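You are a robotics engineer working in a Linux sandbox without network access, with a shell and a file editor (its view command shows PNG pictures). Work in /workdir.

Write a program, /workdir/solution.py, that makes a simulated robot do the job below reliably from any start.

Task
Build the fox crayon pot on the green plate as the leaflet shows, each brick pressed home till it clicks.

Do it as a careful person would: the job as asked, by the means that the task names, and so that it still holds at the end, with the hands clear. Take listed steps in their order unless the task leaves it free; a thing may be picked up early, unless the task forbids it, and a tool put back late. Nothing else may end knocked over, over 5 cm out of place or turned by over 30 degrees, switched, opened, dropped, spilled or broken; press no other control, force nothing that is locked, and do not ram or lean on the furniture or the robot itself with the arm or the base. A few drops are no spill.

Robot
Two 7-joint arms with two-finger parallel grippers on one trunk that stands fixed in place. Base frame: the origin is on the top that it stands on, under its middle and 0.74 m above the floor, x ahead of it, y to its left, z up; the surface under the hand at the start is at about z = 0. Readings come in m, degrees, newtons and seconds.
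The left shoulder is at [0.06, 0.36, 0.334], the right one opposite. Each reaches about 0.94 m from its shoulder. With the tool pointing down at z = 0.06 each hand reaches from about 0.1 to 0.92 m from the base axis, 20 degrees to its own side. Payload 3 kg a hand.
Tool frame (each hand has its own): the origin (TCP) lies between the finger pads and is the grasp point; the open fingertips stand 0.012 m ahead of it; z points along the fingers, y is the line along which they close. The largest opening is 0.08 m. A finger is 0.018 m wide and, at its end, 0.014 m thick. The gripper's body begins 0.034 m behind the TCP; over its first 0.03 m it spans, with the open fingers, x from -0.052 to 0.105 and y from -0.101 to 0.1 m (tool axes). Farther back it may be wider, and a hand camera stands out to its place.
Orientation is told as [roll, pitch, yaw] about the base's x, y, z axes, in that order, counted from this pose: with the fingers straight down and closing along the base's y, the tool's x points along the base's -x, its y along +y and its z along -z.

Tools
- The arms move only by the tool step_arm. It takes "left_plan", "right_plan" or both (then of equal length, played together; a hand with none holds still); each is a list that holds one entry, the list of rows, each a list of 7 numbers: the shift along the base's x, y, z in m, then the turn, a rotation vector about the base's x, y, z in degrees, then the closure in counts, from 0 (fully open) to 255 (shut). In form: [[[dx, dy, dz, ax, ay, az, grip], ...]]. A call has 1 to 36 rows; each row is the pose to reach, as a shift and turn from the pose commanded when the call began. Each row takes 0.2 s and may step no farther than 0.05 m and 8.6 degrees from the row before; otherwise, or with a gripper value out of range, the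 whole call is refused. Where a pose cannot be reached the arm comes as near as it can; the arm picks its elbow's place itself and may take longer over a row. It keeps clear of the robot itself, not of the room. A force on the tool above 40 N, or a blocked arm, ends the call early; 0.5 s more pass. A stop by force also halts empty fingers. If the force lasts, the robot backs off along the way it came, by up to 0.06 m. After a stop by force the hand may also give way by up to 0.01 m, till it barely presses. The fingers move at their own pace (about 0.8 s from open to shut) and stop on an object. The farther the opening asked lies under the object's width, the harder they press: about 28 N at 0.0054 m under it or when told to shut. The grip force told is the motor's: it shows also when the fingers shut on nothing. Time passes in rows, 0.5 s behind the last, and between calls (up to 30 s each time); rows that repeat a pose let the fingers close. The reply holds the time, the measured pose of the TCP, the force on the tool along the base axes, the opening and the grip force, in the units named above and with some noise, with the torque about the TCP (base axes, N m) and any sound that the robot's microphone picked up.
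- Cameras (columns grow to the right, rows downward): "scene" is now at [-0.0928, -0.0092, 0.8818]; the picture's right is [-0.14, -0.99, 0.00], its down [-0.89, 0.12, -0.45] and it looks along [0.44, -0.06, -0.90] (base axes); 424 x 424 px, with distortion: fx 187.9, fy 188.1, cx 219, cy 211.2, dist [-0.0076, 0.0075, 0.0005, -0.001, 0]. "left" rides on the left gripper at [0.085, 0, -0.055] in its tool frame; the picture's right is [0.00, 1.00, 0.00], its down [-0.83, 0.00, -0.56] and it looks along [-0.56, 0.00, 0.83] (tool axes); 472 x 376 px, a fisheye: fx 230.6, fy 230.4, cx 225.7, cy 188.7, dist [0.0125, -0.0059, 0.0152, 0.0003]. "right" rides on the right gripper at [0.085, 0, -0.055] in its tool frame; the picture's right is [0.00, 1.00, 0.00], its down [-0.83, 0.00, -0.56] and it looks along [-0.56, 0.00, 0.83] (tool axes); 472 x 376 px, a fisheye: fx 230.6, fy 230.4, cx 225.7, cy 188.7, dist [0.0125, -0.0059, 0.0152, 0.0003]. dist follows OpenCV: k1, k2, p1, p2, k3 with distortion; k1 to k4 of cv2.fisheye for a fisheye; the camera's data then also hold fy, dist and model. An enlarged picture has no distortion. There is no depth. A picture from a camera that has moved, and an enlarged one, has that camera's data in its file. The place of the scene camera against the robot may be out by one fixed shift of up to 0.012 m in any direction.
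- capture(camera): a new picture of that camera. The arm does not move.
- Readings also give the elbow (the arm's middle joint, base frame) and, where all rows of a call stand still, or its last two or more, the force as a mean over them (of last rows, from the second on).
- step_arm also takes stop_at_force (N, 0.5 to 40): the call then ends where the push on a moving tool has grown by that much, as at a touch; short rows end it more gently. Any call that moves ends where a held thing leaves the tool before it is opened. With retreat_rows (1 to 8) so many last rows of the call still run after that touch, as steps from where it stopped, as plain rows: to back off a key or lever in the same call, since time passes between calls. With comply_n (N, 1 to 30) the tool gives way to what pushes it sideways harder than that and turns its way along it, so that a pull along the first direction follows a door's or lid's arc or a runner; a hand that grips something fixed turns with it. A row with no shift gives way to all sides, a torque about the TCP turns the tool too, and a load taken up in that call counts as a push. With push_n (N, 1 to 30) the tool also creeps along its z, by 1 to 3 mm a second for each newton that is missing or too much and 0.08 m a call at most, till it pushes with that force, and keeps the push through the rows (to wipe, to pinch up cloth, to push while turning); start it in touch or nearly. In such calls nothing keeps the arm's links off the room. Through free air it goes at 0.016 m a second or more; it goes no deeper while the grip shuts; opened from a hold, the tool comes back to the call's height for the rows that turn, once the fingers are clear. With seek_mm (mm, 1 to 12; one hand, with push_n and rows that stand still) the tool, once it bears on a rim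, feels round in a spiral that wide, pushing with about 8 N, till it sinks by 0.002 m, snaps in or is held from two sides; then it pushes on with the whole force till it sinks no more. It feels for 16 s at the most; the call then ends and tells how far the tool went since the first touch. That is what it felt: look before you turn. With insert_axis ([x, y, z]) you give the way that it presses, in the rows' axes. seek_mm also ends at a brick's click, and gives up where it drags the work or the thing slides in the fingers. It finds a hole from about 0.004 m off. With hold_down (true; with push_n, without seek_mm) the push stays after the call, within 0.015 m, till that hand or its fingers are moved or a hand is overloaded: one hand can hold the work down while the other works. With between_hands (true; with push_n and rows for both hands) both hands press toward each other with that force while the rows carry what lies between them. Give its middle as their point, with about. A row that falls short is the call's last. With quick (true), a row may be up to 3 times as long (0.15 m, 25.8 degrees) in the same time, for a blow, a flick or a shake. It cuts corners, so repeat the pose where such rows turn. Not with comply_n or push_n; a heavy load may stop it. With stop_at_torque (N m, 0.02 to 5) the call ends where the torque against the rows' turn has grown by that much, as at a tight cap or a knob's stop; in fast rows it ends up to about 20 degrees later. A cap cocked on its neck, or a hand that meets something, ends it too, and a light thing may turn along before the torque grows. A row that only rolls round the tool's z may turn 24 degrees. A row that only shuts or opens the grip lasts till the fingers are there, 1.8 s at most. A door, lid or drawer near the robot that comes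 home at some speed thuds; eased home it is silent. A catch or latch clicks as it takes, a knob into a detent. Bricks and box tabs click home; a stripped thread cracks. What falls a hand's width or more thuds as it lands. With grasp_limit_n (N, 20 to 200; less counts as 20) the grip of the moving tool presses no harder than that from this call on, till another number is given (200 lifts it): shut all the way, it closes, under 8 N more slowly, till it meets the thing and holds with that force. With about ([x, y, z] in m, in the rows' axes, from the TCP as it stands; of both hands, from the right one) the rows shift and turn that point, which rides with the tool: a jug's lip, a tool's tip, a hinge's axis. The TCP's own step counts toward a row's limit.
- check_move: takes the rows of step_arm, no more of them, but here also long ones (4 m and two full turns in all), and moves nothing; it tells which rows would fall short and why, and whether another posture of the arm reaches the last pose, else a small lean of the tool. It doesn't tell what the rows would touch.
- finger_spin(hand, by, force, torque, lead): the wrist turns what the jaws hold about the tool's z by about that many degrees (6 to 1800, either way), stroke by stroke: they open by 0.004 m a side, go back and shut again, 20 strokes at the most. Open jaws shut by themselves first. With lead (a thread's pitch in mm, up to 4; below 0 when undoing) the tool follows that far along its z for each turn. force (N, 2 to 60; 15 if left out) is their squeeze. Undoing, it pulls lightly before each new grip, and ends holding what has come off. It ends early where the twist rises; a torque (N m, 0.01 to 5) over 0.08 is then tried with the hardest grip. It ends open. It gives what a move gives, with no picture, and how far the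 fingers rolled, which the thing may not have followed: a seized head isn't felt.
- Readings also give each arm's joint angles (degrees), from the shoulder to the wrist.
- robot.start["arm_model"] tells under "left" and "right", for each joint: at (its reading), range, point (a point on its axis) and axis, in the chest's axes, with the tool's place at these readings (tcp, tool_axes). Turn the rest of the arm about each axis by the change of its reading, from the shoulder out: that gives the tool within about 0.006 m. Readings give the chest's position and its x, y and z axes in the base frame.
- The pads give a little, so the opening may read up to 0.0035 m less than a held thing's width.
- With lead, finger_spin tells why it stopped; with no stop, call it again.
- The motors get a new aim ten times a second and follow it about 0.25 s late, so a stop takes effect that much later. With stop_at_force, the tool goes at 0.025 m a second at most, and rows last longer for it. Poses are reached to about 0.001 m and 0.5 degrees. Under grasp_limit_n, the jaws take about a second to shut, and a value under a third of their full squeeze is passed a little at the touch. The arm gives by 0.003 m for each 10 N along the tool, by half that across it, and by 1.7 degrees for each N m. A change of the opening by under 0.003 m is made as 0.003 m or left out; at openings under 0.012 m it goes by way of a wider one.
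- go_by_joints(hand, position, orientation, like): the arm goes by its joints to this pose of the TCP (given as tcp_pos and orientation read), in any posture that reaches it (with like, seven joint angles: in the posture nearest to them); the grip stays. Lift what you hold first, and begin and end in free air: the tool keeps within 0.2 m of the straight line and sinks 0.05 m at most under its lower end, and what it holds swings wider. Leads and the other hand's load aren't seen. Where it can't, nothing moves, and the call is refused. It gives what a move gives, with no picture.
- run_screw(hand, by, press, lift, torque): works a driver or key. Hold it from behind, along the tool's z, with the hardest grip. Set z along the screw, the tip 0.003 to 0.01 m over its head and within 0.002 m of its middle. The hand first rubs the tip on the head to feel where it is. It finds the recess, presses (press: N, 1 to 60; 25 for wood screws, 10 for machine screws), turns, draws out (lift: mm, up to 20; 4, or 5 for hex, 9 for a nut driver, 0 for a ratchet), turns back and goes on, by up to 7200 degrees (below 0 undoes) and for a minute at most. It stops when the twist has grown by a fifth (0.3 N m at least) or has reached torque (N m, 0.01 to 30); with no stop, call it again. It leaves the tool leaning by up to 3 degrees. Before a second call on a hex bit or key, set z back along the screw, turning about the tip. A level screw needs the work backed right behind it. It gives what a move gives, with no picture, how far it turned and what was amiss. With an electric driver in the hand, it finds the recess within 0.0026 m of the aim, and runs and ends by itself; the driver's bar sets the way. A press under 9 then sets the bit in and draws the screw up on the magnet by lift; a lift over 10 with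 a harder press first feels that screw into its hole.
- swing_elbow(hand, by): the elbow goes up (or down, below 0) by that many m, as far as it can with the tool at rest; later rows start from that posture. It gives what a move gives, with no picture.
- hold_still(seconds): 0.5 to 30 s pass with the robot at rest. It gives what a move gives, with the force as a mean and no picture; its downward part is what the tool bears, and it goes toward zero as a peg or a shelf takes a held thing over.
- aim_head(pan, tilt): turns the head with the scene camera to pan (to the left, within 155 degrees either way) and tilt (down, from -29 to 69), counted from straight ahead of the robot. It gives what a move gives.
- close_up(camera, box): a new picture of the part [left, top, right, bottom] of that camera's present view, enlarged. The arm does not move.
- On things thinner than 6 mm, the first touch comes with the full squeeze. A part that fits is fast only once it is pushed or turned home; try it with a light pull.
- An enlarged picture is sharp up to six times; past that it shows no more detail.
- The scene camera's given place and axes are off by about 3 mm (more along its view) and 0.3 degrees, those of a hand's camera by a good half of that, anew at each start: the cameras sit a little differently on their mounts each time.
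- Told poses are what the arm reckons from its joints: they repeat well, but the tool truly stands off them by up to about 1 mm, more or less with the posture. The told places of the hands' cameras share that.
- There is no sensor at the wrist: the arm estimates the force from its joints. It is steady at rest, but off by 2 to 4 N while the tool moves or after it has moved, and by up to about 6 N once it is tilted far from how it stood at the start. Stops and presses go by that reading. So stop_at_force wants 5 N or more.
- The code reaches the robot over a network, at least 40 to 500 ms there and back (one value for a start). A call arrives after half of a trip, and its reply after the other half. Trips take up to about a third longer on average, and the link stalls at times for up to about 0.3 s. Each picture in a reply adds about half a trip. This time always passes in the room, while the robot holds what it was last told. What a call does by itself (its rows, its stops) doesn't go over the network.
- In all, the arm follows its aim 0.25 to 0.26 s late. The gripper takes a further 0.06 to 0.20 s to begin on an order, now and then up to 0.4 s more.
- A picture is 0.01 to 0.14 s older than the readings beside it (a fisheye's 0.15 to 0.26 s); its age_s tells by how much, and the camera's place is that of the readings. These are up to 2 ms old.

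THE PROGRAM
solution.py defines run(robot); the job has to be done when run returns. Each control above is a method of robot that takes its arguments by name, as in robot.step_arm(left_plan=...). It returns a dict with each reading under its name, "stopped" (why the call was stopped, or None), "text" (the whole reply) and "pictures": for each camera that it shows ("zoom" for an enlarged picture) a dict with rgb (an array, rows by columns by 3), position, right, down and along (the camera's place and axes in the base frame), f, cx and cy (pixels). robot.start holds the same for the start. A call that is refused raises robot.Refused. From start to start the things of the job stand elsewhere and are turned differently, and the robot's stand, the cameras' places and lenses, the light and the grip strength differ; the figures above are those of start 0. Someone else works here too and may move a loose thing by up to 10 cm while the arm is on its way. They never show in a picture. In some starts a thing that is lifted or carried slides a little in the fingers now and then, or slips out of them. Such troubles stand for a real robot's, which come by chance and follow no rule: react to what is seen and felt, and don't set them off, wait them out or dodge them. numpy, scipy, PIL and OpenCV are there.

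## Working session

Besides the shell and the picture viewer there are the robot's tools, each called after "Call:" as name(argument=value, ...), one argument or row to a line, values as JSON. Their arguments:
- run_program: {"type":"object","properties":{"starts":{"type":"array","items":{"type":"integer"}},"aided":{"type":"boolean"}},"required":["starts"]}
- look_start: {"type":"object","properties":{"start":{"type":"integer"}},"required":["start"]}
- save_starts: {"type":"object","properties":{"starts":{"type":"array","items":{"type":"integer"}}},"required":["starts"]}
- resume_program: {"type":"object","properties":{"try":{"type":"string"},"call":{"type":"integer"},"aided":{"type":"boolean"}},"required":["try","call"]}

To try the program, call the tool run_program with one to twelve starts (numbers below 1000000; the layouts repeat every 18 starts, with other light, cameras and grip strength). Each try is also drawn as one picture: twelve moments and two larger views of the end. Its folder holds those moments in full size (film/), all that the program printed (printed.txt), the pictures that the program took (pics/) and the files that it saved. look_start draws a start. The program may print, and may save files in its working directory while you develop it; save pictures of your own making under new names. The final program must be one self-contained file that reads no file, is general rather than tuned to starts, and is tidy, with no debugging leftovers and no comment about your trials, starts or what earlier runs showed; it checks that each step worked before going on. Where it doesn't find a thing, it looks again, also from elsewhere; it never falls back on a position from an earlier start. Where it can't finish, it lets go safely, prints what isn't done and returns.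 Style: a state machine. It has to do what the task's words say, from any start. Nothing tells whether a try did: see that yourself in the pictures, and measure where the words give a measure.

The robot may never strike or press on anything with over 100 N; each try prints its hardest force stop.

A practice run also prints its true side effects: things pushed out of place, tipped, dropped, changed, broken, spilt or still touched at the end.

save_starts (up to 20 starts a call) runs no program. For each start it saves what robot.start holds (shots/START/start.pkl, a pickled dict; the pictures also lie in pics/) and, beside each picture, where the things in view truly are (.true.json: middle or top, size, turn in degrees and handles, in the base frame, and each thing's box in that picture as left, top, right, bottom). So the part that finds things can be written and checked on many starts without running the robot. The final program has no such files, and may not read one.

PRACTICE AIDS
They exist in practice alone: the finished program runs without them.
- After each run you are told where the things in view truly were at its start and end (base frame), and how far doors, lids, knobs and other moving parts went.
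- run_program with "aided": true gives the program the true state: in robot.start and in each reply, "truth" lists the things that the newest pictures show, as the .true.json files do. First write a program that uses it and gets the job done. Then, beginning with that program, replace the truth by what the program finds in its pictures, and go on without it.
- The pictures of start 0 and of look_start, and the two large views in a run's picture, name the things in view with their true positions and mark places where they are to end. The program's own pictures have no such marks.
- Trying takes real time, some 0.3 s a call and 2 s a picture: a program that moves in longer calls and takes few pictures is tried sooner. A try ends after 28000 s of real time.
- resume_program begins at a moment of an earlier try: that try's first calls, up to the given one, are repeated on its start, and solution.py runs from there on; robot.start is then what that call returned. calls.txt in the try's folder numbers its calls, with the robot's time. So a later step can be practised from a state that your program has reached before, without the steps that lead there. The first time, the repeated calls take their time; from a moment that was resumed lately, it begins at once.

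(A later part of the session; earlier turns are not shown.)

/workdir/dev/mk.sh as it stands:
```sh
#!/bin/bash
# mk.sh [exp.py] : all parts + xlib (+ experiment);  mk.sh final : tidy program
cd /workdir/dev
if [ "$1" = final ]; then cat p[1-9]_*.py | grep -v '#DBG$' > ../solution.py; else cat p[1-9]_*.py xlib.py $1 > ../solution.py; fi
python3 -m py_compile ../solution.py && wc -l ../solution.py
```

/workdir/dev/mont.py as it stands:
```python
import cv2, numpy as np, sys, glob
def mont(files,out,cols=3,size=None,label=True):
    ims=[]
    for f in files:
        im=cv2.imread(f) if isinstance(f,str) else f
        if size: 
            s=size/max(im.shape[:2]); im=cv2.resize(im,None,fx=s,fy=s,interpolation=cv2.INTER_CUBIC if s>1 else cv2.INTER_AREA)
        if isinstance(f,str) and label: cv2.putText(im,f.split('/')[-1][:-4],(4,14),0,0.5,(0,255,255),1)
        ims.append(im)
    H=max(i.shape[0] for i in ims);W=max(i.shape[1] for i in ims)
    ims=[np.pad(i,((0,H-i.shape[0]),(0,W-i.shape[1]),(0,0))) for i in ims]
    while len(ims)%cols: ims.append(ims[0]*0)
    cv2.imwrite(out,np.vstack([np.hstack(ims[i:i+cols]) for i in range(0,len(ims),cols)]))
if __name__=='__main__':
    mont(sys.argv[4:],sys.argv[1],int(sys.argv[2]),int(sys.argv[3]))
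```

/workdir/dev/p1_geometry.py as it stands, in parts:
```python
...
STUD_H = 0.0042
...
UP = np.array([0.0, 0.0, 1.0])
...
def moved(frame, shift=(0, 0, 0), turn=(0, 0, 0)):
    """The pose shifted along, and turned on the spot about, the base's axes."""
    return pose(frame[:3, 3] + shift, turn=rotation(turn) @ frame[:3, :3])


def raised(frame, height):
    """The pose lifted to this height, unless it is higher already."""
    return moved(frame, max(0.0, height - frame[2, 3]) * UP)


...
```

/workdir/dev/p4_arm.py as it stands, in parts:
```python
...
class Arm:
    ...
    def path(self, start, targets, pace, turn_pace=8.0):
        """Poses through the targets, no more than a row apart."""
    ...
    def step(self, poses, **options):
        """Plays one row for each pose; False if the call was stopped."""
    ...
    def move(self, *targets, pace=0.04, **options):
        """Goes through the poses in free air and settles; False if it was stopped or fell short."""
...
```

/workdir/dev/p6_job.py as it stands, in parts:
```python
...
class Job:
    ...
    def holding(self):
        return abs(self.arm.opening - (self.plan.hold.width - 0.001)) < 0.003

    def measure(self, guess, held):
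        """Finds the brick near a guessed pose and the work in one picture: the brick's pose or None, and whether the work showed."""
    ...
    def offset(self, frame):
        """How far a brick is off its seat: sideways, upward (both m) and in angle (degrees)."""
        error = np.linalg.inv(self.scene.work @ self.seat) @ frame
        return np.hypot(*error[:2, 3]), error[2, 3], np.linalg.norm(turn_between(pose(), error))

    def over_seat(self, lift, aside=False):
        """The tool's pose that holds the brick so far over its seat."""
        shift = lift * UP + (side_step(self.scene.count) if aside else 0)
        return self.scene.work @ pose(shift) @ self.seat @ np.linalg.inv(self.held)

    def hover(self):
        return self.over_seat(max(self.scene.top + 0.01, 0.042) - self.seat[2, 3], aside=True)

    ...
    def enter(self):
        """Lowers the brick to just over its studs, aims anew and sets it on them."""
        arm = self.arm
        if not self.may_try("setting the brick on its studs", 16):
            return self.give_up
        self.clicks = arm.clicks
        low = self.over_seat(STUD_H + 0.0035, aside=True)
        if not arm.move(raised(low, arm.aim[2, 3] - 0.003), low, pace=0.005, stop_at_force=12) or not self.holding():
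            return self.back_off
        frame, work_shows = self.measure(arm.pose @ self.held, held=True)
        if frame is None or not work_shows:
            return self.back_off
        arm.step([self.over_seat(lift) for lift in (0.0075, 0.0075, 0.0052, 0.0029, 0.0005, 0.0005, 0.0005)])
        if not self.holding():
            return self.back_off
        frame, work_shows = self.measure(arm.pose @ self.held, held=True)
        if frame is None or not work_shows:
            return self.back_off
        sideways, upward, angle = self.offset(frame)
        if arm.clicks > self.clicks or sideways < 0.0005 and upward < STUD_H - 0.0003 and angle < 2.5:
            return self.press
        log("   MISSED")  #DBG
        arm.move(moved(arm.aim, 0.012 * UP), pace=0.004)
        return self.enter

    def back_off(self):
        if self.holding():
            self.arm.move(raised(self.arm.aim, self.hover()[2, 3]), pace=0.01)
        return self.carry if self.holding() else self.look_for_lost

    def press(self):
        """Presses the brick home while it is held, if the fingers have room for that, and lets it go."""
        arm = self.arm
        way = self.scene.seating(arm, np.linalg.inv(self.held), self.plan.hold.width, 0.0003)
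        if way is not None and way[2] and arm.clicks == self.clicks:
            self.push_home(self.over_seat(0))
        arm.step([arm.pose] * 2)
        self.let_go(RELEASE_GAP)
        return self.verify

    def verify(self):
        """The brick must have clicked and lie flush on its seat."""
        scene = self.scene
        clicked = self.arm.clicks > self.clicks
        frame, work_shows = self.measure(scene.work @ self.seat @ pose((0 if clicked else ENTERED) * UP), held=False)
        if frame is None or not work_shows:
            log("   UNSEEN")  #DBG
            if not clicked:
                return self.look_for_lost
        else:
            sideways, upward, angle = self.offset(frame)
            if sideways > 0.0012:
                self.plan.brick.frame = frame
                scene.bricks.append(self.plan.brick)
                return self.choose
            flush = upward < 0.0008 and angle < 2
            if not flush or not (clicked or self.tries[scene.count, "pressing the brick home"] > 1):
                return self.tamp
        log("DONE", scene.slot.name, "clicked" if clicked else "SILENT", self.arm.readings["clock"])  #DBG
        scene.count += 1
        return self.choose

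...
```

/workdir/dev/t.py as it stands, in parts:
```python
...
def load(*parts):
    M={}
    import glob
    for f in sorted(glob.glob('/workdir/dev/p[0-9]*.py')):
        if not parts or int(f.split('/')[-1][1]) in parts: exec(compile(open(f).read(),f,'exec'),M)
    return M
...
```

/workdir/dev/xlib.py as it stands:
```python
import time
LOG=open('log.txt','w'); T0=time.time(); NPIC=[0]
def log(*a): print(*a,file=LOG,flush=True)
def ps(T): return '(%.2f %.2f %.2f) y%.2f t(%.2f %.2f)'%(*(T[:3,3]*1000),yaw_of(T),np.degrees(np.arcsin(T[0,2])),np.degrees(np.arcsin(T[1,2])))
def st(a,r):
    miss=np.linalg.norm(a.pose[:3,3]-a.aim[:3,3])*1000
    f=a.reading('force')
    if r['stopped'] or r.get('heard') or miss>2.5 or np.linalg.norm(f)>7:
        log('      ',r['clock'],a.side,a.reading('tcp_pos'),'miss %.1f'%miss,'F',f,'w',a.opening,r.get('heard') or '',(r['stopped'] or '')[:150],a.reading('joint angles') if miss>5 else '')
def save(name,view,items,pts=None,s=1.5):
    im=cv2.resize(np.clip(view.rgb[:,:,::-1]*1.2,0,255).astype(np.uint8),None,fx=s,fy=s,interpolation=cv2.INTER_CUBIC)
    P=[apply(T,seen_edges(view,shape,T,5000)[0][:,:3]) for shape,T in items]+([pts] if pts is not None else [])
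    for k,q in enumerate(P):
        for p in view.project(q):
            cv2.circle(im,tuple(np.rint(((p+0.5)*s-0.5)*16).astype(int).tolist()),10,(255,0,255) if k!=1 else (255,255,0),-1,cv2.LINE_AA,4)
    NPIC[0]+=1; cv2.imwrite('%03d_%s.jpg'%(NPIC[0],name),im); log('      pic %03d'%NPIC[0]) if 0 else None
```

View /tmp/m.png

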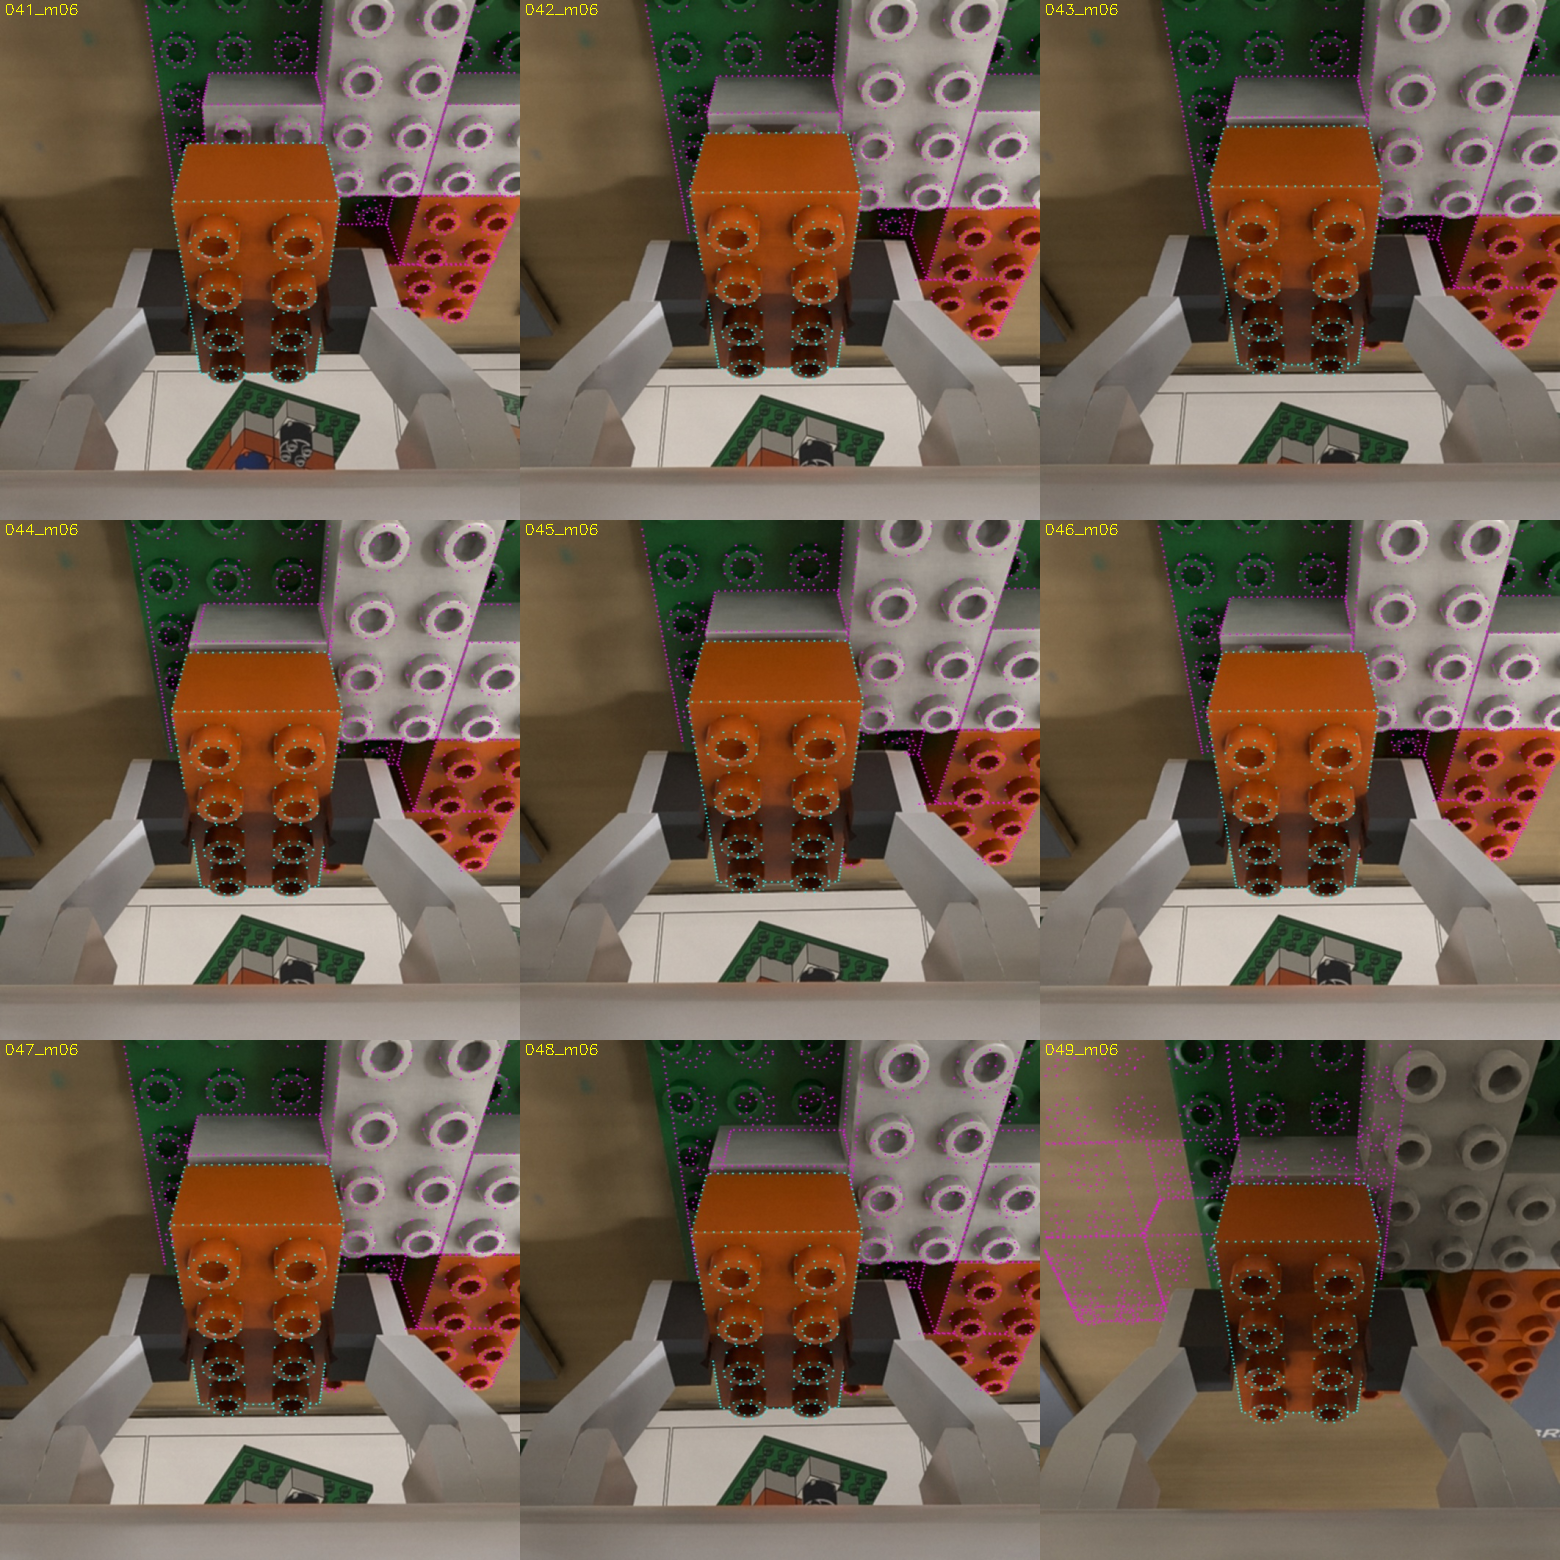

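```bash
cd /workdir/dev && python3 - <<'EOF'
s=open('p6_job.py').read()
old=s[s.index('        arm.step([self.over_seat(lift) for lift in (0.0075'):s.index('    def press(self):')]
new='''        arm.step([self.over_seat(lift) for lift in (0.0075, 0.0075, 0.0052, 0.0029, 0.0005, 0.0005, 0.0005)])
        if arm.clicks > self.clicks:
            return self.press
        if not self.holding():
            return self.back_off
        frame, work_shows = self.measure(arm.pose @ self.held, held=True)
        return self.press if frame is not None and work_shows and self.on_studs(frame) else self.back_off

    def back_off(self):
        """Lifts the brick off the work. Should the work come along, the brick sits on its studs after all."""
        arm, scene = self.arm, self.scene
        log("   BACK OFF")  #DBG
        if not self.holding():
            return self.look_for_lost
        low, work = arm.pose, scene.work
        arm.move(moved(low, 0.007 * UP), pace=0.003)
        scene.work = moved(work, 0.0035 * UP)
        frame, work_shows = self.measure(arm.pose @ self.held, held=True)
        hangs = frame is not None and work_shows and scene.work[2, 3] > work[2, 3] + 0.002
        scene.work = work
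        if hangs:
            arm.move(low, pace=0.003)
            self.measure(arm.pose @ self.held, held=True)
            return self.press
        arm.move(raised(arm.aim, self.hover()[2, 3]), pace=0.01)
        return self.carry if self.holding() else self.look_for_lost

'''
s=s.replace(old,new)
s=s.replace('''    def over_seat(self, lift''','''    def on_studs(self, frame):
        sideways, upward, angle = self.offset(frame)
        return sideways < 0.0015 and upward < STUD_H - 0.0004 and angle < 3.5

    def over_seat(self, lift''')
s=s.replace("if sideways > 0.0012:","if sideways > 0.002:")
open('p6_job.py','w').write(s)
EOF
./mk.sh; nproc; free -g | head -2
```

```text
1474 ../solution.py
2
               total        used        free      shared  buff/cache   available
Mem:               3           0           3           0           0           3
```

Call:
run_program(
  starts=[4,0,1,2],
)

```text
start 4: the program ran to its end; ended at 765 s after 521 calls; force stops 0; side effects: none; picture: runs/017_start4/film.png
truly, at the start (base frame, m): green base plate middle [0.39, -0.009, 0.005], turned 179.0 degrees; white two-by-four brick middle [0.317, -0.215, 0.018], turned 90.0 degrees; white two-by-two brick middle [0.411, -0.225, 0.018], turned 88.0 degrees; white two-by-two brick middle [0.241, -0.133, 0.015], turned 12.0 degrees; orange two-by-two brick middle [0.407, -0.172, 0.018], turned 152.0 degrees; orange two-by-four brick middle [0.345, -0.39, 0.018], turned -155.0 degrees; orange two-by-four brick middle [0.472, 0.239, 0.018], turned -128.0 degrees; orange two-by-four brick middle [0.448, -0.314, 0.018], turned 167.0 degrees; orange two-by-four brick middle [0.256, 0.265, 0.018], turned 92.0 degrees; orange two-by-four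 brick middle [0.239, 0.164, 0.018], turned -119.0 degrees; orange two-by-four brick middle [0.318, -0.31, 0.018], turned -89.0 degrees; black round brick middle [0.311, 0.125, 0.018], turned 136.0 degrees; orange two-by-two brick middle [0.327, 0.197, 0.018], turned -15.0 degrees; orange two-by-four brick middle [0.315, 0.33, 0.018], turned -88.0 degrees; orange two-by-four brick middle [0.394, 0.115, 0.018], turned -65.0 degrees; orange two-by-two brick middle [0.43, -0.395, 0.018], turned -84.0 degrees
truly, at the end (base frame, m): green base plate middle [0.396, -0.012, 0.005], turned 178.0 degrees; white two-by-four brick middle [0.364, -0.011, 0.018], turned -2.0 degrees; white two-by-two brick middle [0.379, -0.044, 0.018], turned 88.0 degrees; white two-by-two brick middle [0.381, 0.02, 0.018], turned -2.0 degrees; orange two-by-two brick middle [0.413, 0.019, 0.018], turned -92.0 degrees; orange two-by-four brick middle [0.381, 0.004, 0.037], turned -92.0 degrees; orange two-by-four brick middle [0.427, -0.045, 0.057], turned 178.0 degrees; orange two-by-four brick middle [0.445, 0.002, 0.018], turned -92.0 degrees; orange two-by-four brick middle [0.445, 0.002, 0.057], turned 88.0 degrees; orange two-by-four brick middle [0.395, -0.044, 0.037], turned 178.0 degrees; orange two-by-four brick middle [0.429, 0.019, 0.037], turned -2.0 degrees; black round brick middle [0.348, -0.01, 0.037], turned -2.0 degrees; orange two-by-two brick middle [0.413, 0.019, 0.057], turned 88.0 degrees; orange two-by-four brick middle [0.443, -0.03, 0.037], turned -92.0 degrees; orange two-by-four brick middle [0.427, -0.045, 0.018], turned 178.0 degrees; orange two-by-two brick middle [0.38, -0.012, 0.057], turned -2.0 degrees
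Not sure: the finished pot could not be made out in the last look.
The fox crayon pot is built.

start 0: the program ran to its end; ended at 815 s after 565 calls; force stops 0; side effects: none; picture: runs/017_start0/film.png
truly, at the start (base frame, m): green base plate middle [0.398, -0.04, 0.005], turned -22.0 degrees; white two-by-four brick middle [0.319, -0.213, 0.018], turned 89.0 degrees; white two-by-two brick middle [0.454, -0.401, 0.018], turned -50.0 degrees; white two-by-two brick middle [0.176, -0.168, 0.012], turned -101.0 degrees; orange two-by-two brick middle [0.371, -0.302, 0.018], turned -151.0 degrees; orange two-by-four brick middle [0.461, -0.258, 0.018], turned 88.0 degrees; orange two-by-four brick middle [0.305, 0.172, 0.018], turned 92.0 degrees; orange two-by-four brick middle [0.242, -0.423, 0.018], turned 109.0 degrees; orange two-by-four brick middle [0.24, 0.287, 0.018], turned 13.0 degrees; orange two-by-four brick middle [0.222, 0.209, 0.018], turned -43.0 degrees; orange two-by-four brick middle [0.263, -0.329, 0.018], turned -27.0 degrees; black round brick middle [0.378, 0.343, 0.018], turned -86.0 degrees; orange two-by-two brick middle [0.45, 0.173, 0.018], turned -34.0 degrees; orange two-by-four brick middle [0.381, 0.117, 0.018], turned -8.0 degrees; orange two-by-four brick middle [0.38, 0.203, 0.018], turned 93.0 degrees; orange two-by-two brick middle [0.346, -0.428, 0.018], turned 178.0 degrees
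truly, at the end (base frame, m): green base plate middle [0.401, -0.038, 0.005], turned -23.0 degrees; white two-by-four brick middle [0.371, -0.026, 0.018], turned 157.0 degrees; white two-by-two brick middle [0.398, -0.003, 0.018], turned -23.0 degrees; white two-by-two brick middle [0.374, -0.062, 0.018], turned -113.0 degrees; orange two-by-two brick middle [0.428, -0.015, 0.057], turned -23.0 degrees; orange two-by-four brick middle [0.392, -0.018, 0.037], turned 67.0 degrees; orange two-by-four brick middle [0.451, -0.042, 0.018], turned 67.0 degrees; orange two-by-four brick middle [0.451, -0.042, 0.057], turned -113.0 degrees; orange two-by-four brick middle [0.418, -0.08, 0.057], turned -23.0 degrees; orange two-by-four brick middle [0.443, -0.021, 0.037], turned -23.0 degrees; orange two-by-four brick middle [0.439, -0.072, 0.037], turned 67.0 degrees; black round brick middle [0.356, -0.02, 0.037], turned -23.0 degrees; orange two-by-two brick middle [0.428, -0.015, 0.018], turned -23.0 degrees; orange two-by-four brick middle [0.418, -0.08, 0.018], turned -23.0 degrees; orange two-by-four brick middle [0.388, -0.068, 0.037], turned 157.0 degrees; orange two-by-two brick middle [0.386, -0.032, 0.057], turned -113.0 degrees
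Stopped, as gripping the brick failed 14 times. Not done: step 10: blue round brick at studs (6, 3); step 11: brown slope brick at studs (2, 3); step 11: brown slope brick at studs (6, 3); step 12: white round brick at studs (4, 7)

start 1: the program crashed; ended at 434 s after 262 calls; force stops 1, the hardest at 40 N; side effects: fox pot is still touched; picture: runs/017_start1/film.png
truly, at the start (base frame, m): green base plate middle [0.278, 0.03, 0.005], turned 120.0 degrees; white two-by-four brick middle [0.353, -0.171, 0.018], turned 63.0 degrees; white two-by-two brick middle [0.472, -0.199, 0.018], turned -114.0 degrees; white two-by-two brick middle [0.169, -0.236, 0.012], turned -150.0 degrees; orange two-by-two brick middle [0.46, -0.362, 0.018], turned -63.0 degrees; orange two-by-four brick middle [0.443, -0.13, 0.018], turned 133.0 degrees; orange two-by-four brick middle [0.295, 0.185, 0.018], turned 103.0 degrees; orange two-by-four brick middle [0.348, -0.28, 0.018], turned 116.0 degrees; orange two-by-four brick middle [0.453, 0.221, 0.018], turned -84.0 degrees; orange two-by-four brick middle [0.224, 0.212, 0.018], turned 173.0 degrees; orange two-by-four brick middle [0.471, -0.277, 0.018], turned -92.0 degrees; black round brick middle [0.468, 0.348, 0.018], turned -161.0 degrees; orange two-by-two brick middle [0.287, 0.354, 0.018], turned -114.0 degrees; orange two-by-four brick middle [0.262, 0.416, 0.018], turned -174.0 degrees; orange two-by-four brick middle [0.373, 0.259, 0.018], turned 90.0 degrees; orange two-by-two brick middle [0.261, -0.363, 0.018], turned 15.0 degrees
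truly, at the end (base frame, m): green base plate middle [0.279, 0.03, 0.005], turned 120.0 degrees; white two-by-four brick middle [0.251, 0.014, 0.018], turned 30.0 degrees; white two-by-two brick middle [0.249, 0.05, 0.018], turned 30.0 degrees; white two-by-two brick middle [0.281, -0.005, 0.018], turned -150.0 degrees; orange two-by-two brick middle [0.277, 0.066, 0.018], turned -60.0 degrees; orange two-by-four brick middle [0.294, 0.003, 0.037], turned 30.0 degrees; orange two-by-four brick middle [0.322, 0.018, 0.018], turned 30.0 degrees; orange two-by-four brick middle [0.312, 0.068, 0.018], turned 120.0 degrees; orange two-by-four brick middle [0.453, 0.221, 0.018], turned -84.0 degrees; orange two-by-four brick middle [0.291, 0.074, 0.037], turned 30.0 degrees; orange two-by-four brick middle [0.328, 0.04, 0.037], turned -60.0 degrees; black round brick middle [0.239, 0.009, 0.059], turned 120.0 degrees; orange two-by-two brick middle [0.287, 0.354, 0.018], turned -114.0 degrees; orange two-by-four brick middle [0.262, 0.416, 0.018], turned -174.0 degrees; orange two-by-four brick middle [0.257, 0.036, 0.037], turned 120.0 degrees; orange two-by-two brick middle [0.261, -0.363, 0.018], turned 15.0 degrees
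Traceback (most recent call last):
  File "solution.py", line 1458, in run
    state = state()
  File "solution.py", line 1392, in press
    self.push_home(self.over_seat(0))
    ~~~~~~~~~~~~~~^^^^^^^^^^^^^^^^^^^
  File "solution.py", line 1130, in push_home
    self.arm.step([moved(home, -depth * part * UP) for part in (0.2, 0.5, 0.8, 1, 1, 1, 0.5, 0, 0)])
    ~~~~~~~~~~~~~^^^^^^^^^^^^^^^^^^^^^^^^^^^^^^^^^^^^^^^^^^^^^^^^^^^^^^^^^^^^^^^^^^^^^^^^^^^^^^^^^^^
  File "solution.py", line 717, in step
    reply = self.robot.step_arm(**{f"{self.side}_plan": [self.rows(poses)]}, **options)
Refused: row 1 steps farther than a row can; nothing moved

start 2: the program ran to its end; ended at 809 s after 535 calls; force stops 11, the hardest at 266 N; side effects: none; picture: runs/017_start2/film.png
truly, at the start (base frame, m): green base plate middle [0.37, 0.087, 0.005], turned -92.0 degrees; white two-by-four brick middle [0.46, -0.097, 0.018], turned -102.0 degrees; white two-by-two brick middle [0.319, -0.31, 0.018], turned -136.0 degrees; white two-by-two brick middle [0.266, -0.033, 0.015], turned -17.0 degrees; orange two-by-two brick middle [0.389, -0.086, 0.018], turned -24.0 degrees; orange two-by-four brick middle [0.455, -0.189, 0.018], turned -69.0 degrees; orange two-by-four brick middle [0.318, 0.274, 0.018], turned -91.0 degrees; orange two-by-four brick middle [0.378, -0.175, 0.018], turned -88.0 degrees; orange two-by-four brick middle [0.235, 0.336, 0.018], turned 45.0 degrees; orange two-by-four brick middle [0.246, 0.258, 0.018], turned -164.0 degrees; orange two-by-four brick middle [0.316, -0.17, 0.018], turned -67.0 degrees; black round brick middle [0.439, 0.26, 0.018], turned 33.0 degrees; orange two-by-two brick middle [0.432, 0.325, 0.018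], turned 36.0 degrees; orange two-by-four brick middle [0.304, 0.378, 0.018], turned 87.0 degrees; orange two-by-four brick middle [0.38, 0.302, 0.018], turned 93.0 degrees; orange two-by-two brick middle [0.227, -0.235, 0.018], turned 81.0 degrees
truly, at the end (base frame, m): green base plate middle [0.37, 0.085, 0.005], turned -92.0 degrees; white two-by-four brick middle [0.338, 0.086, 0.018], turned 178.0 degrees; white two-by-two brick middle [0.353, 0.054, 0.018], turned -92.0 degrees; white two-by-two brick middle [0.355, 0.118, 0.018], turned -2.0 degrees; orange two-by-two brick middle [0.387, 0.117, 0.018], turned 88.0 degrees; orange two-by-four brick middle [0.401, 0.052, 0.057], turned -2.0 degrees; orange two-by-four brick middle [0.355, 0.102, 0.037], turned -92.0 degrees; orange two-by-four brick middle [0.419, 0.1, 0.018], turned -92.0 degrees; orange two-by-four brick middle [0.419, 0.1, 0.057], turned 88.0 degrees; orange two-by-four brick middle [0.418, 0.068, 0.037], turned -92.0 degrees; orange two-by-four brick middle [0.401, 0.052, 0.018], turned -2.0 degrees; black round brick middle [0.322, 0.087, 0.037], turned 88.0 degrees; orange two-by-two brick middle [0.387, 0.117, 0.057], turned 88.0 degrees; orange two-by-four brick middle [0.403, 0.116, 0.037], turned 178.0 degrees; orange two-by-four brick middle [0.369, 0.053, 0.037], turned 178.0 degrees; orange two-by-two brick middle [0.354, 0.086, 0.057], turned -2.0 degrees
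Stopped, as finding the brick failed 3 times. Not done: step 11: brown slope brick at studs (2, 3); step 11: brown slope brick at studs (6, 3); step 12: white round brick at studs (4, 7)
```

```bash
cd /workdir/runs && grep -v '^> ' 017_start2/log.txt | awk '/DONE step 9/{f=1} f' | cut -c1-260 | head -120
```

```text
DONE step 9: orange square brick at studs (4, 3) clicked 607.6
inspect [('blue', 'round', '(170.14 -207.51 -1.58) y10.63 t(0.91 2.76)', np.float64(0.79))]
grasp right MOVES blue round hold (3.59 3.59 22.88) y45.00 t(17.39 17.39) w 31.7 open 47.7 stretch 0.231 wind -44
   close (170.77 -205.91 -1.48) y10.50 t(0.23 -0.02) 0.84 [0.6 1.6 0.1]
set_down (315.33 -169.64 7.00) y-45.00 t(-0.00 0.00)
inspect [('blue', 'round', '(313.22 -166.13 4.00) y45.34 t(-3.06 -2.16)', np.float64(0.82))]
grasp right builds blue round hold (3.18 3.18 30.50) y45.00 t(0.00 0.00) w 31.7 open 47.7 stretch 0.240 wind 7
   close (312.32 -165.84 5.18) y45.30 t(-0.03 -0.56) 0.83 [-0.9  0.3  1.2]
   measure 0.84 0.77 rel (1.55 1.44 33.34) y0.10 t(0.12 0.15) held (-4.81 -0.28 -30.15) y-44.94 t(0.36 0.09) work (368.08 86.23 0.36) y-92.04 t(-0.03 0.07)
   measure 0.76 0.80 rel (0.87 1.08 7.91) y-0.19 t(-0.29 0.31) held (-5.08 -0.47 -29.65) y-45.26 t(0.00 0.61) work (368.10 86.47 0.62) y-92.07 t(-0.06 -0.07)
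       649.9 right [0.3494, 0.123, 0.0774] miss 1.9 F [-0.6, -1.3, 7.3] w 0.0309   
   measure 0.74 0.83 rel (0.92 0.80 2.16) y-0.00 t(0.09 -0.27) held (-5.13 -0.36 -29.85) y-45.13 t(0.08 0.38) work (368.46 85.86 0.57) y-92.13 t(-0.03 -0.02)
   measure 0.79 0.81 rel (0.77 0.61 2.05) y-0.02 t(-0.28 -0.48) held (-5.80 -1.00 -59.92) y-45.11 t(-0.44 0.54) work (368.58 86.12 0.42) y-92.09 t(0.02 -0.13)
       659.9 right [0.354, 0.1183, 0.0832] miss 2.5 F [-0.4, -1.5, 9.6] w 0.0   
       662.4 right [0.3542, 0.1184, 0.0803] miss 0.6 F [0.6, -1.0, 3.5] w 0.0 click  
   measure 0.77 0.83 rel (0.28 0.36 -0.55) y0.14 t(0.18 -0.33) held (1.11 -0.66 -55.71) y-45.01 t(-0.28 -0.52) work (368.56 86.32 0.59) y-92.15 t(0.01 -0.09)
DONE step 10: blue round brick at studs (2, 3) clicked 665.4
       671.3 right [0.3594, -0.5987, 0.2978] miss 0.0 F [0.7, 4.4, -0.2] w 0.0497  stopped in row 23 (right hand): the force on the tool passed its limit at 266 N (the readings are from after the stop); the commanded pose is now the  
inspect [('blue', 'round', '(241.37 412.96 5.30) y59.00 t(1.81 0.71)', np.float64(0.79))]
grasp left MOVES blue round hold (3.59 -3.59 22.88) y-45.00 t(17.39 -17.39) w 31.7 open 47.7 stretch 0.225 wind 43
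   close (242.49 413.28 5.11) y59.19 t(0.07 0.26) 0.87 [ 1.1  0.3 -0.2]
set_down (380.06 302.22 7.00) y45.00 t(-0.00 0.00)
inspect [('blue', 'round', '(379.12 303.32 3.63) y44.95 t(-3.79 0.94)', np.float64(0.82))]
grasp left builds blue round hold (-3.18 -3.18 30.50) y-135.00 t(0.00 0.00) w 31.7 open 47.7 stretch 0.242 wind -34
   close (377.90 302.85 5.28) y45.09 t(-0.22 0.26) 0.86 [-1.2 -0.5  1.6]
   measure 0.83 0.78 rel (-2.25 -2.30 34.17) y-0.03 t(0.15 -0.19) held (-4.02 -0.21 -29.77) y134.94 t(0.04 0.17) work (368.78 86.85 0.10) y-92.03 t(0.08 -0.11)
   measure 0.76 0.82 rel (-0.66 -0.59 8.11) y0.12 t(0.15 -0.01) held (-4.69 0.03 -29.69) y135.08 t(-0.04 -0.03) work (369.00 86.80 0.24) y-92.04 t(-0.00 -0.08)
       711.8 left [0.3485, 0.0518, 0.077] miss 1.8 F [0.3, -0.3, 7.9] w 0.0309   
   measure 0.73 0.84 rel (-0.43 -0.36 2.56) y-0.13 t(0.19 -0.57) held (-5.15 0.06 -29.54) y134.82 t(0.34 0.34) work (369.70 87.27 0.16) y-91.95 t(0.02 -0.12)
   measure 0.75 0.82 rel (-0.76 -0.52 2.05) y-0.20 t(0.46 -0.53) held (-4.58 -0.01 -59.89) y134.81 t(0.12 0.54) work (369.38 87.30 0.43) y-91.99 t(0.04 -0.15)
       721.4 left [0.3523, 0.0555, 0.0832] miss 2.7 F [-0.6, 1.3, 12.8] w 0.0   
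       722.8 left [0.3521, 0.0559, 0.0806] miss 0.0 F [0.0, -0.2, 4.3] w 0.0 click stopped in row 4 (left hand): the force on the tool passed its limit at 40 N (the readings are from after the stop); the commanded pose is now the mea 
   measure 0.72 0.84 rel (-0.05 -0.10 -0.25) y-0.08 t(-0.23 -0.30) held (0.72 2.26 -55.78) y134.95 t(0.40 0.27) work (370.37 85.20 0.31) y-91.97 t(0.07 -0.10)
DONE step 10: blue round brick at studs (6, 3) clicked 726.1
       746.0 right [0.3597, -0.5979, 0.3] miss 0.0 F [2.4, 0.4, 2.1] w 0.0497  stopped in row 9 (right hand): the force on the tool passed its limit at 157 N (the readings are from after the stop); the commanded pose is now the m 
survey [('whiteround', 1)]
    white round (436.60 -324.63 6.15) y41.55 t(-0.83 -0.15) 0.84 [[0.0, 0.0, 0.0], [0.0, 0.0, 0.0]]
       771.8 right [0.3593, -0.5988, 0.2989] miss 0.0 F [0.2, 2.2, 4.2] w 0.0497  stopped in row 10 (right hand): the force on the tool passed its limit at 170 N (the readings are from after the stop); the commanded pose is now the  
survey [('whiteround', 1)]
    white round (436.39 -324.76 5.91) y41.51 t(-0.95 0.34) 0.86 [[0.0, 0.0, 0.0], [0.0, 0.0, 0.0], [0.0, 0.0, 0.0]]
       796.3 right [0.3594, -0.5983, 0.2936] miss 0.0 F [1.6, 0.7, 1.0] w 0.0497  stopped in row 7 (right hand): the force on the tool passed its limit at 106 N (the readings are from after the stop); the commanded pose is now the m 
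survey [('whiteround', 1)]
    white round (437.26 -324.22 5.52) y41.24 t(-0.89 -0.35) 0.85 [[0.0, 0.0, 0.0], [0.0, 0.0, 0.0], [0.0, 0.0, 0.0], [0.0, 0.0, 0.0]]
```

View /workdir/runs/017_start4/film.png

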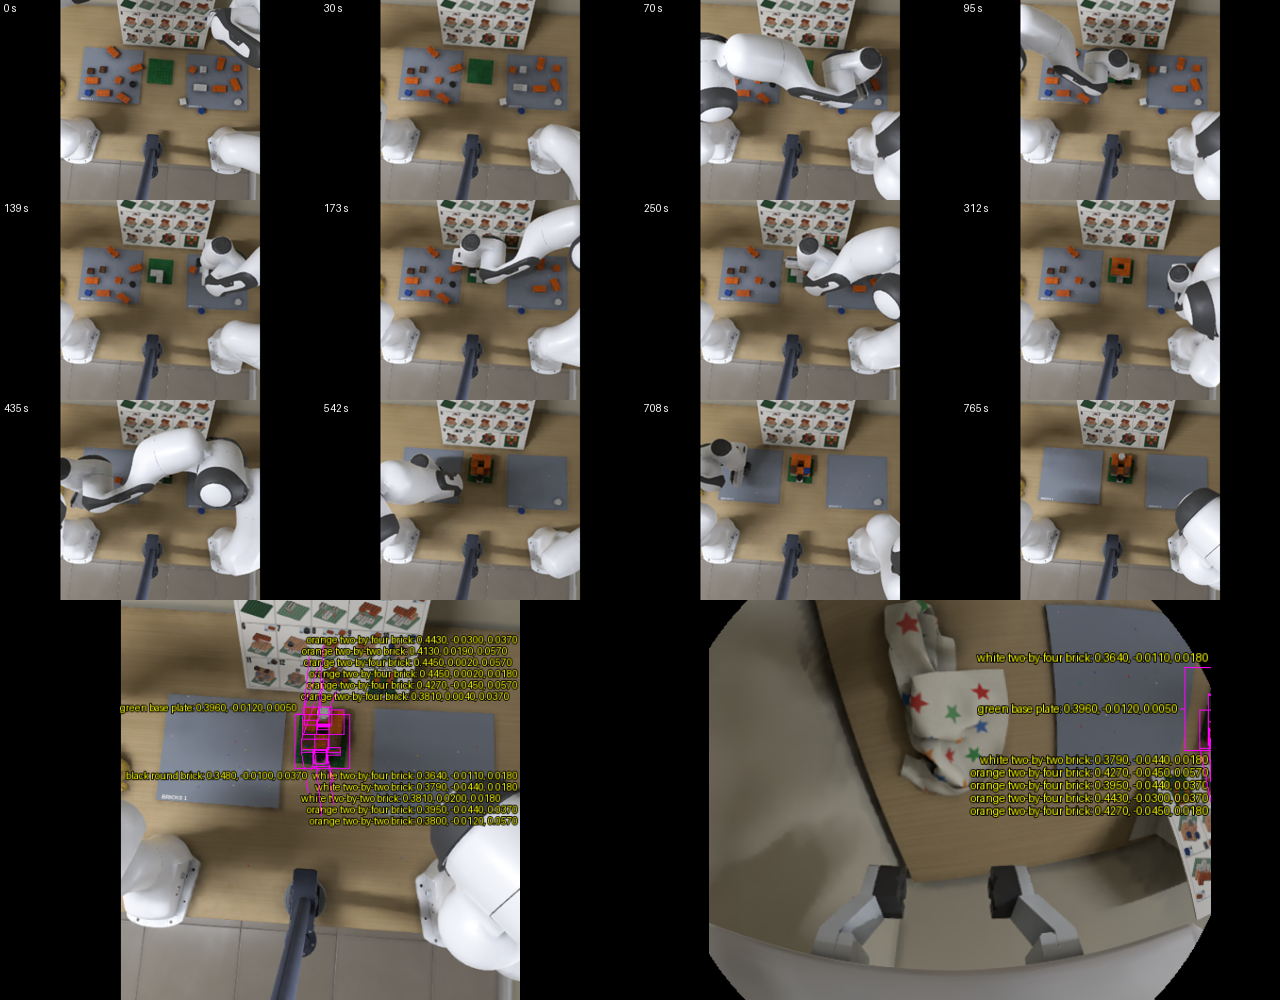

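View /workdir/runs/017_start2/film.png

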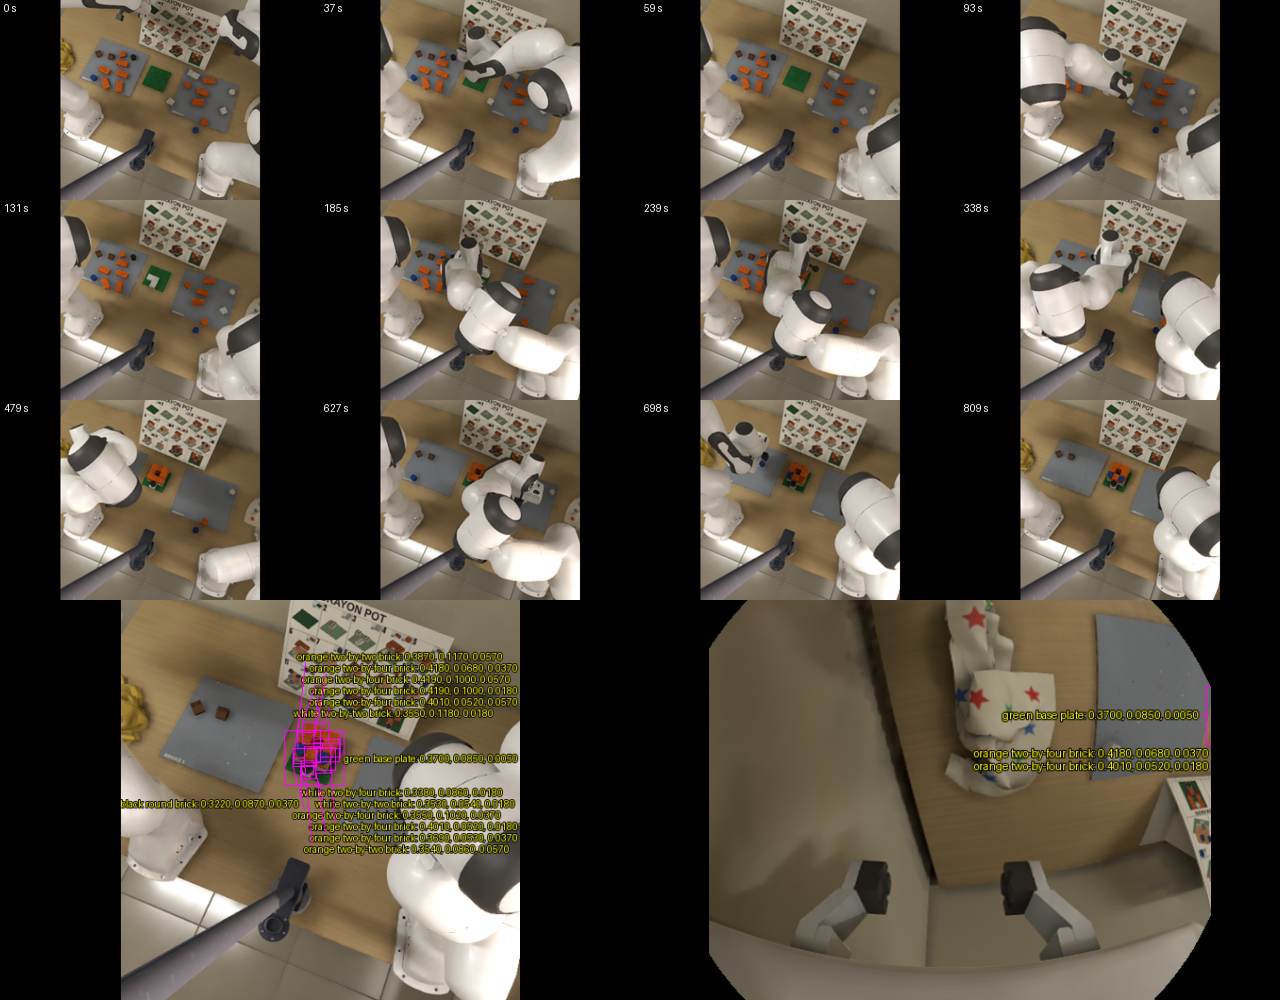

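```bash
cd /workdir && grep -h 'stopped' runs/017_start2/log.txt | cut -c1-150; ls shots; ls runs/017_start2/film; python3 dev/mont.py /tmp/m.png 4 424 runs/005_start[0-7]/film/*00*.png 2>&1 | tail -1; ls runs/005_start0 runs/005_start0/film
```

```text
       9.2 right [0.3674, -0.5994, 0.3012] miss 0.0 F [1.0, 4.5, 1.3] w 0.0801  stopped in row 12 (right hand): the force on the tool passed its limit
       10.3 right [0.367, -0.5997, 0.3012] miss 0.0 F [0.9, 3.6, 2.4] w 0.0801  stopped in row 2 (right hand): the force on the tool passed its limit 
       59.5 right [0.3594, -0.5983, 0.3001] miss 0.0 F [-0.2, 4.5, 2.7] w 0.0801  stopped in row 9 (right hand): the force on the tool passed its limi
       256.5 right [0.3612, -0.5986, 0.2972] miss 0.0 F [1.1, 5.0, 2.1] w 0.0367  stopped in row 23 (right hand): the force on the tool passed its lim
       404.6 right [0.3612, -0.5987, 0.2965] miss 0.0 F [-0.4, 1.4, 2.3] w 0.0494  stopped in row 22 (right hand): the force on the tool passed its li
       471.4 right [0.3621, -0.5982, 0.2974] miss 0.0 F [0.6, 5.5, -0.3] w 0.0686  stopped in row 22 (right hand): the force on the tool passed its li
       671.3 right [0.3594, -0.5987, 0.2978] miss 0.0 F [0.7, 4.4, -0.2] w 0.0497  stopped in row 23 (right hand): the force on the tool passed its li
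       722.8 left [0.3521, 0.0559, 0.0806] miss 0.0 F [0.0, -0.2, 4.3] w 0.0 click stopped in row 4 (left hand): the force on the tool passed its limi
       746.0 right [0.3597, -0.5979, 0.3] miss 0.0 F [2.4, 0.4, 2.1] w 0.0497  stopped in row 9 (right hand): the force on the tool passed its limit a
       771.8 right [0.3593, -0.5988, 0.2989] miss 0.0 F [0.2, 2.2, 4.2] w 0.0497  stopped in row 10 (right hand): the force on the tool passed its lim
       796.3 right [0.3594, -0.5983, 0.2936] miss 0.0 F [1.6, 0.7, 1.0] w 0.0497  stopped in row 7 (right hand): the force on the tool passed its limi
0
1
2
3
4
5
6
7
00_0s.png
01_37s.png
02_59s.png
03_93s.png
04_131s.png
05_185s.png
06_239s.png
07_338s.png
08_479s.png
09_627s.png
10_698s.png
11_809s.png
runs/005_start0:
calls.txt
film
film.png
pics
printed.txt
solution.py

runs/005_start0/film:
00_0s.png
01_0s.png
02_7s.png
03_7s.png
04_12s.png
05_12s.png
06_19s.png
07_19s.png
08_25s.png
09_25s.png
10_25s.png
11_25s.png
```

```bash
cd /workdir && ls shots/2 shots/2/pics runs/005_start2/pics | head -40; cat runs/005_start2/calls.txt | cut -c1-150 | head -20; cat dev/mont.py
```

```text
runs/005_start2/pics:
000_left.json
000_left.png
000_right.json
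000_right.png
000_scene.json
000_scene.png
007_left.json
007_left.png
008_zoom.json
008_zoom.png
009_zoom.json
009_zoom.png
011_left.json
011_left.png
012_zoom.json
012_zoom.png
013_zoom.json
013_zoom.png
016_left.json
016_left.png
017_zoom.json
017_zoom.png
018_zoom.json
018_zoom.png
022_right.json
022_right.png
023_zoom.json
023_zoom.png
024_zoom.json
024_zoom.png
026_right.json
026_right.png
027_zoom.json
027_zoom.png
028_zoom.json
028_zoom.png
031_right.json
031_right.png
032_zoom.json
1 1.0 s step_arm
2 2.9 s step_arm
3 4.0 s step_arm
4 6.9 s step_arm
5 8.0 s step_arm
6 8.2 s capture
7 8.4 s close_up
8 8.8 s close_up
9 10.7 s step_arm
10 10.9 s capture
11 11.2 s close_up
12 11.5 s close_up
13 13.5 s step_arm
14 13.7 s capture
15 14.0 s close_up
16 14.3 s close_up
17 17.1 s step_arm
18 18.9 s step_arm
19 19.2 s capture
20 19.5 s close_up
import cv2, numpy as np, sys, glob
def mont(files,out,cols=3,size=None,label=True):
    ims=[]
    for f in files:
        im=cv2.imread(f) if isinstance(f,str) else f
        if size: 
            s=size/max(im.shape[:2]); im=cv2.resize(im,None,fx=s,fy=s,interpolation=cv2.INTER_CUBIC if s>1 else cv2.INTER_AREA)
        if isinstance(f,str) and label: cv2.putText(im,f.split('/')[-1][:-4],(4,14),0,0.5,(0,255,255),1)
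        ims.append(im)
    H=max(i.shape[0] for i in ims);W=max(i.shape[1] for i in ims)
    ims=[np.pad(i,((0,H-i.shape[0]),(0,W-i.shape[1]),(0,0))) for i in ims]
    while len(ims)%cols: ims.append(ims[0]*0)
    cv2.imwrite(out,np.vstack([np.hstack(ims[i:i+cols]) for i in range(0,len(ims),cols)]))
if __name__=='__main__':
    mont(sys.argv[4:],sys.argv[1],int(sys.argv[2]),int(sys.argv[3]))
```

```bash
cd /workdir && cat > /tmp/top.py <<'EOF'
import json,sys,cv2,numpy as np,glob
sys.path.insert(0,'dev'); from mont import mont
ims=[]
for s in range(8):
    f=f'shots/{s}/pics/000_scene.png'
    if not glob.glob(f): f=glob.glob(f'runs/005_start{s}/pics/000_scene.png')[0]
    j=json.load(open(f[:-3]+'json')); im=cv2.imread(f)
    y,x=np.meshgrid(np.arange(1.1,-1.1,-0.003),np.arange(0.9,-0.3,-0.003))
    P=np.stack([x,y,0*x],-1)-j['position']; A=np.array([j['right'],j['down'],j['along']]); q=P@A.T
    u=j['cx']+j['f']*q[...,0]/q[...,2]; v=j['cy']+j['f']*q[...,1]/q[...,2]
    o=cv2.remap(im,u.astype('f4'),v.astype('f4'),cv2.INTER_LINEAR)
    for yy in np.arange(-1,1.01,0.2):
        c=int((1.1-yy)/0.003); cv2.line(o,(c,0),(c,400),(0,255,255),1); cv2.putText(o,'%.1f'%yy,(c+2,395),0,0.4,(0,255,255))
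    for xx in np.arange(-0.2,0.81,0.2):
        c=int((0.9-xx)/0.003); cv2.line(o,(0,c),(740,c),(0,255,255),1); cv2.putText(o,'%.1f'%xx,(2,c-2),0,0.4,(0,255,255))
    ims.append(o)
mont(ims,'/tmp/m.png',2)
EOF
python3 /tmp/top.py
```

```text
(no output)
```

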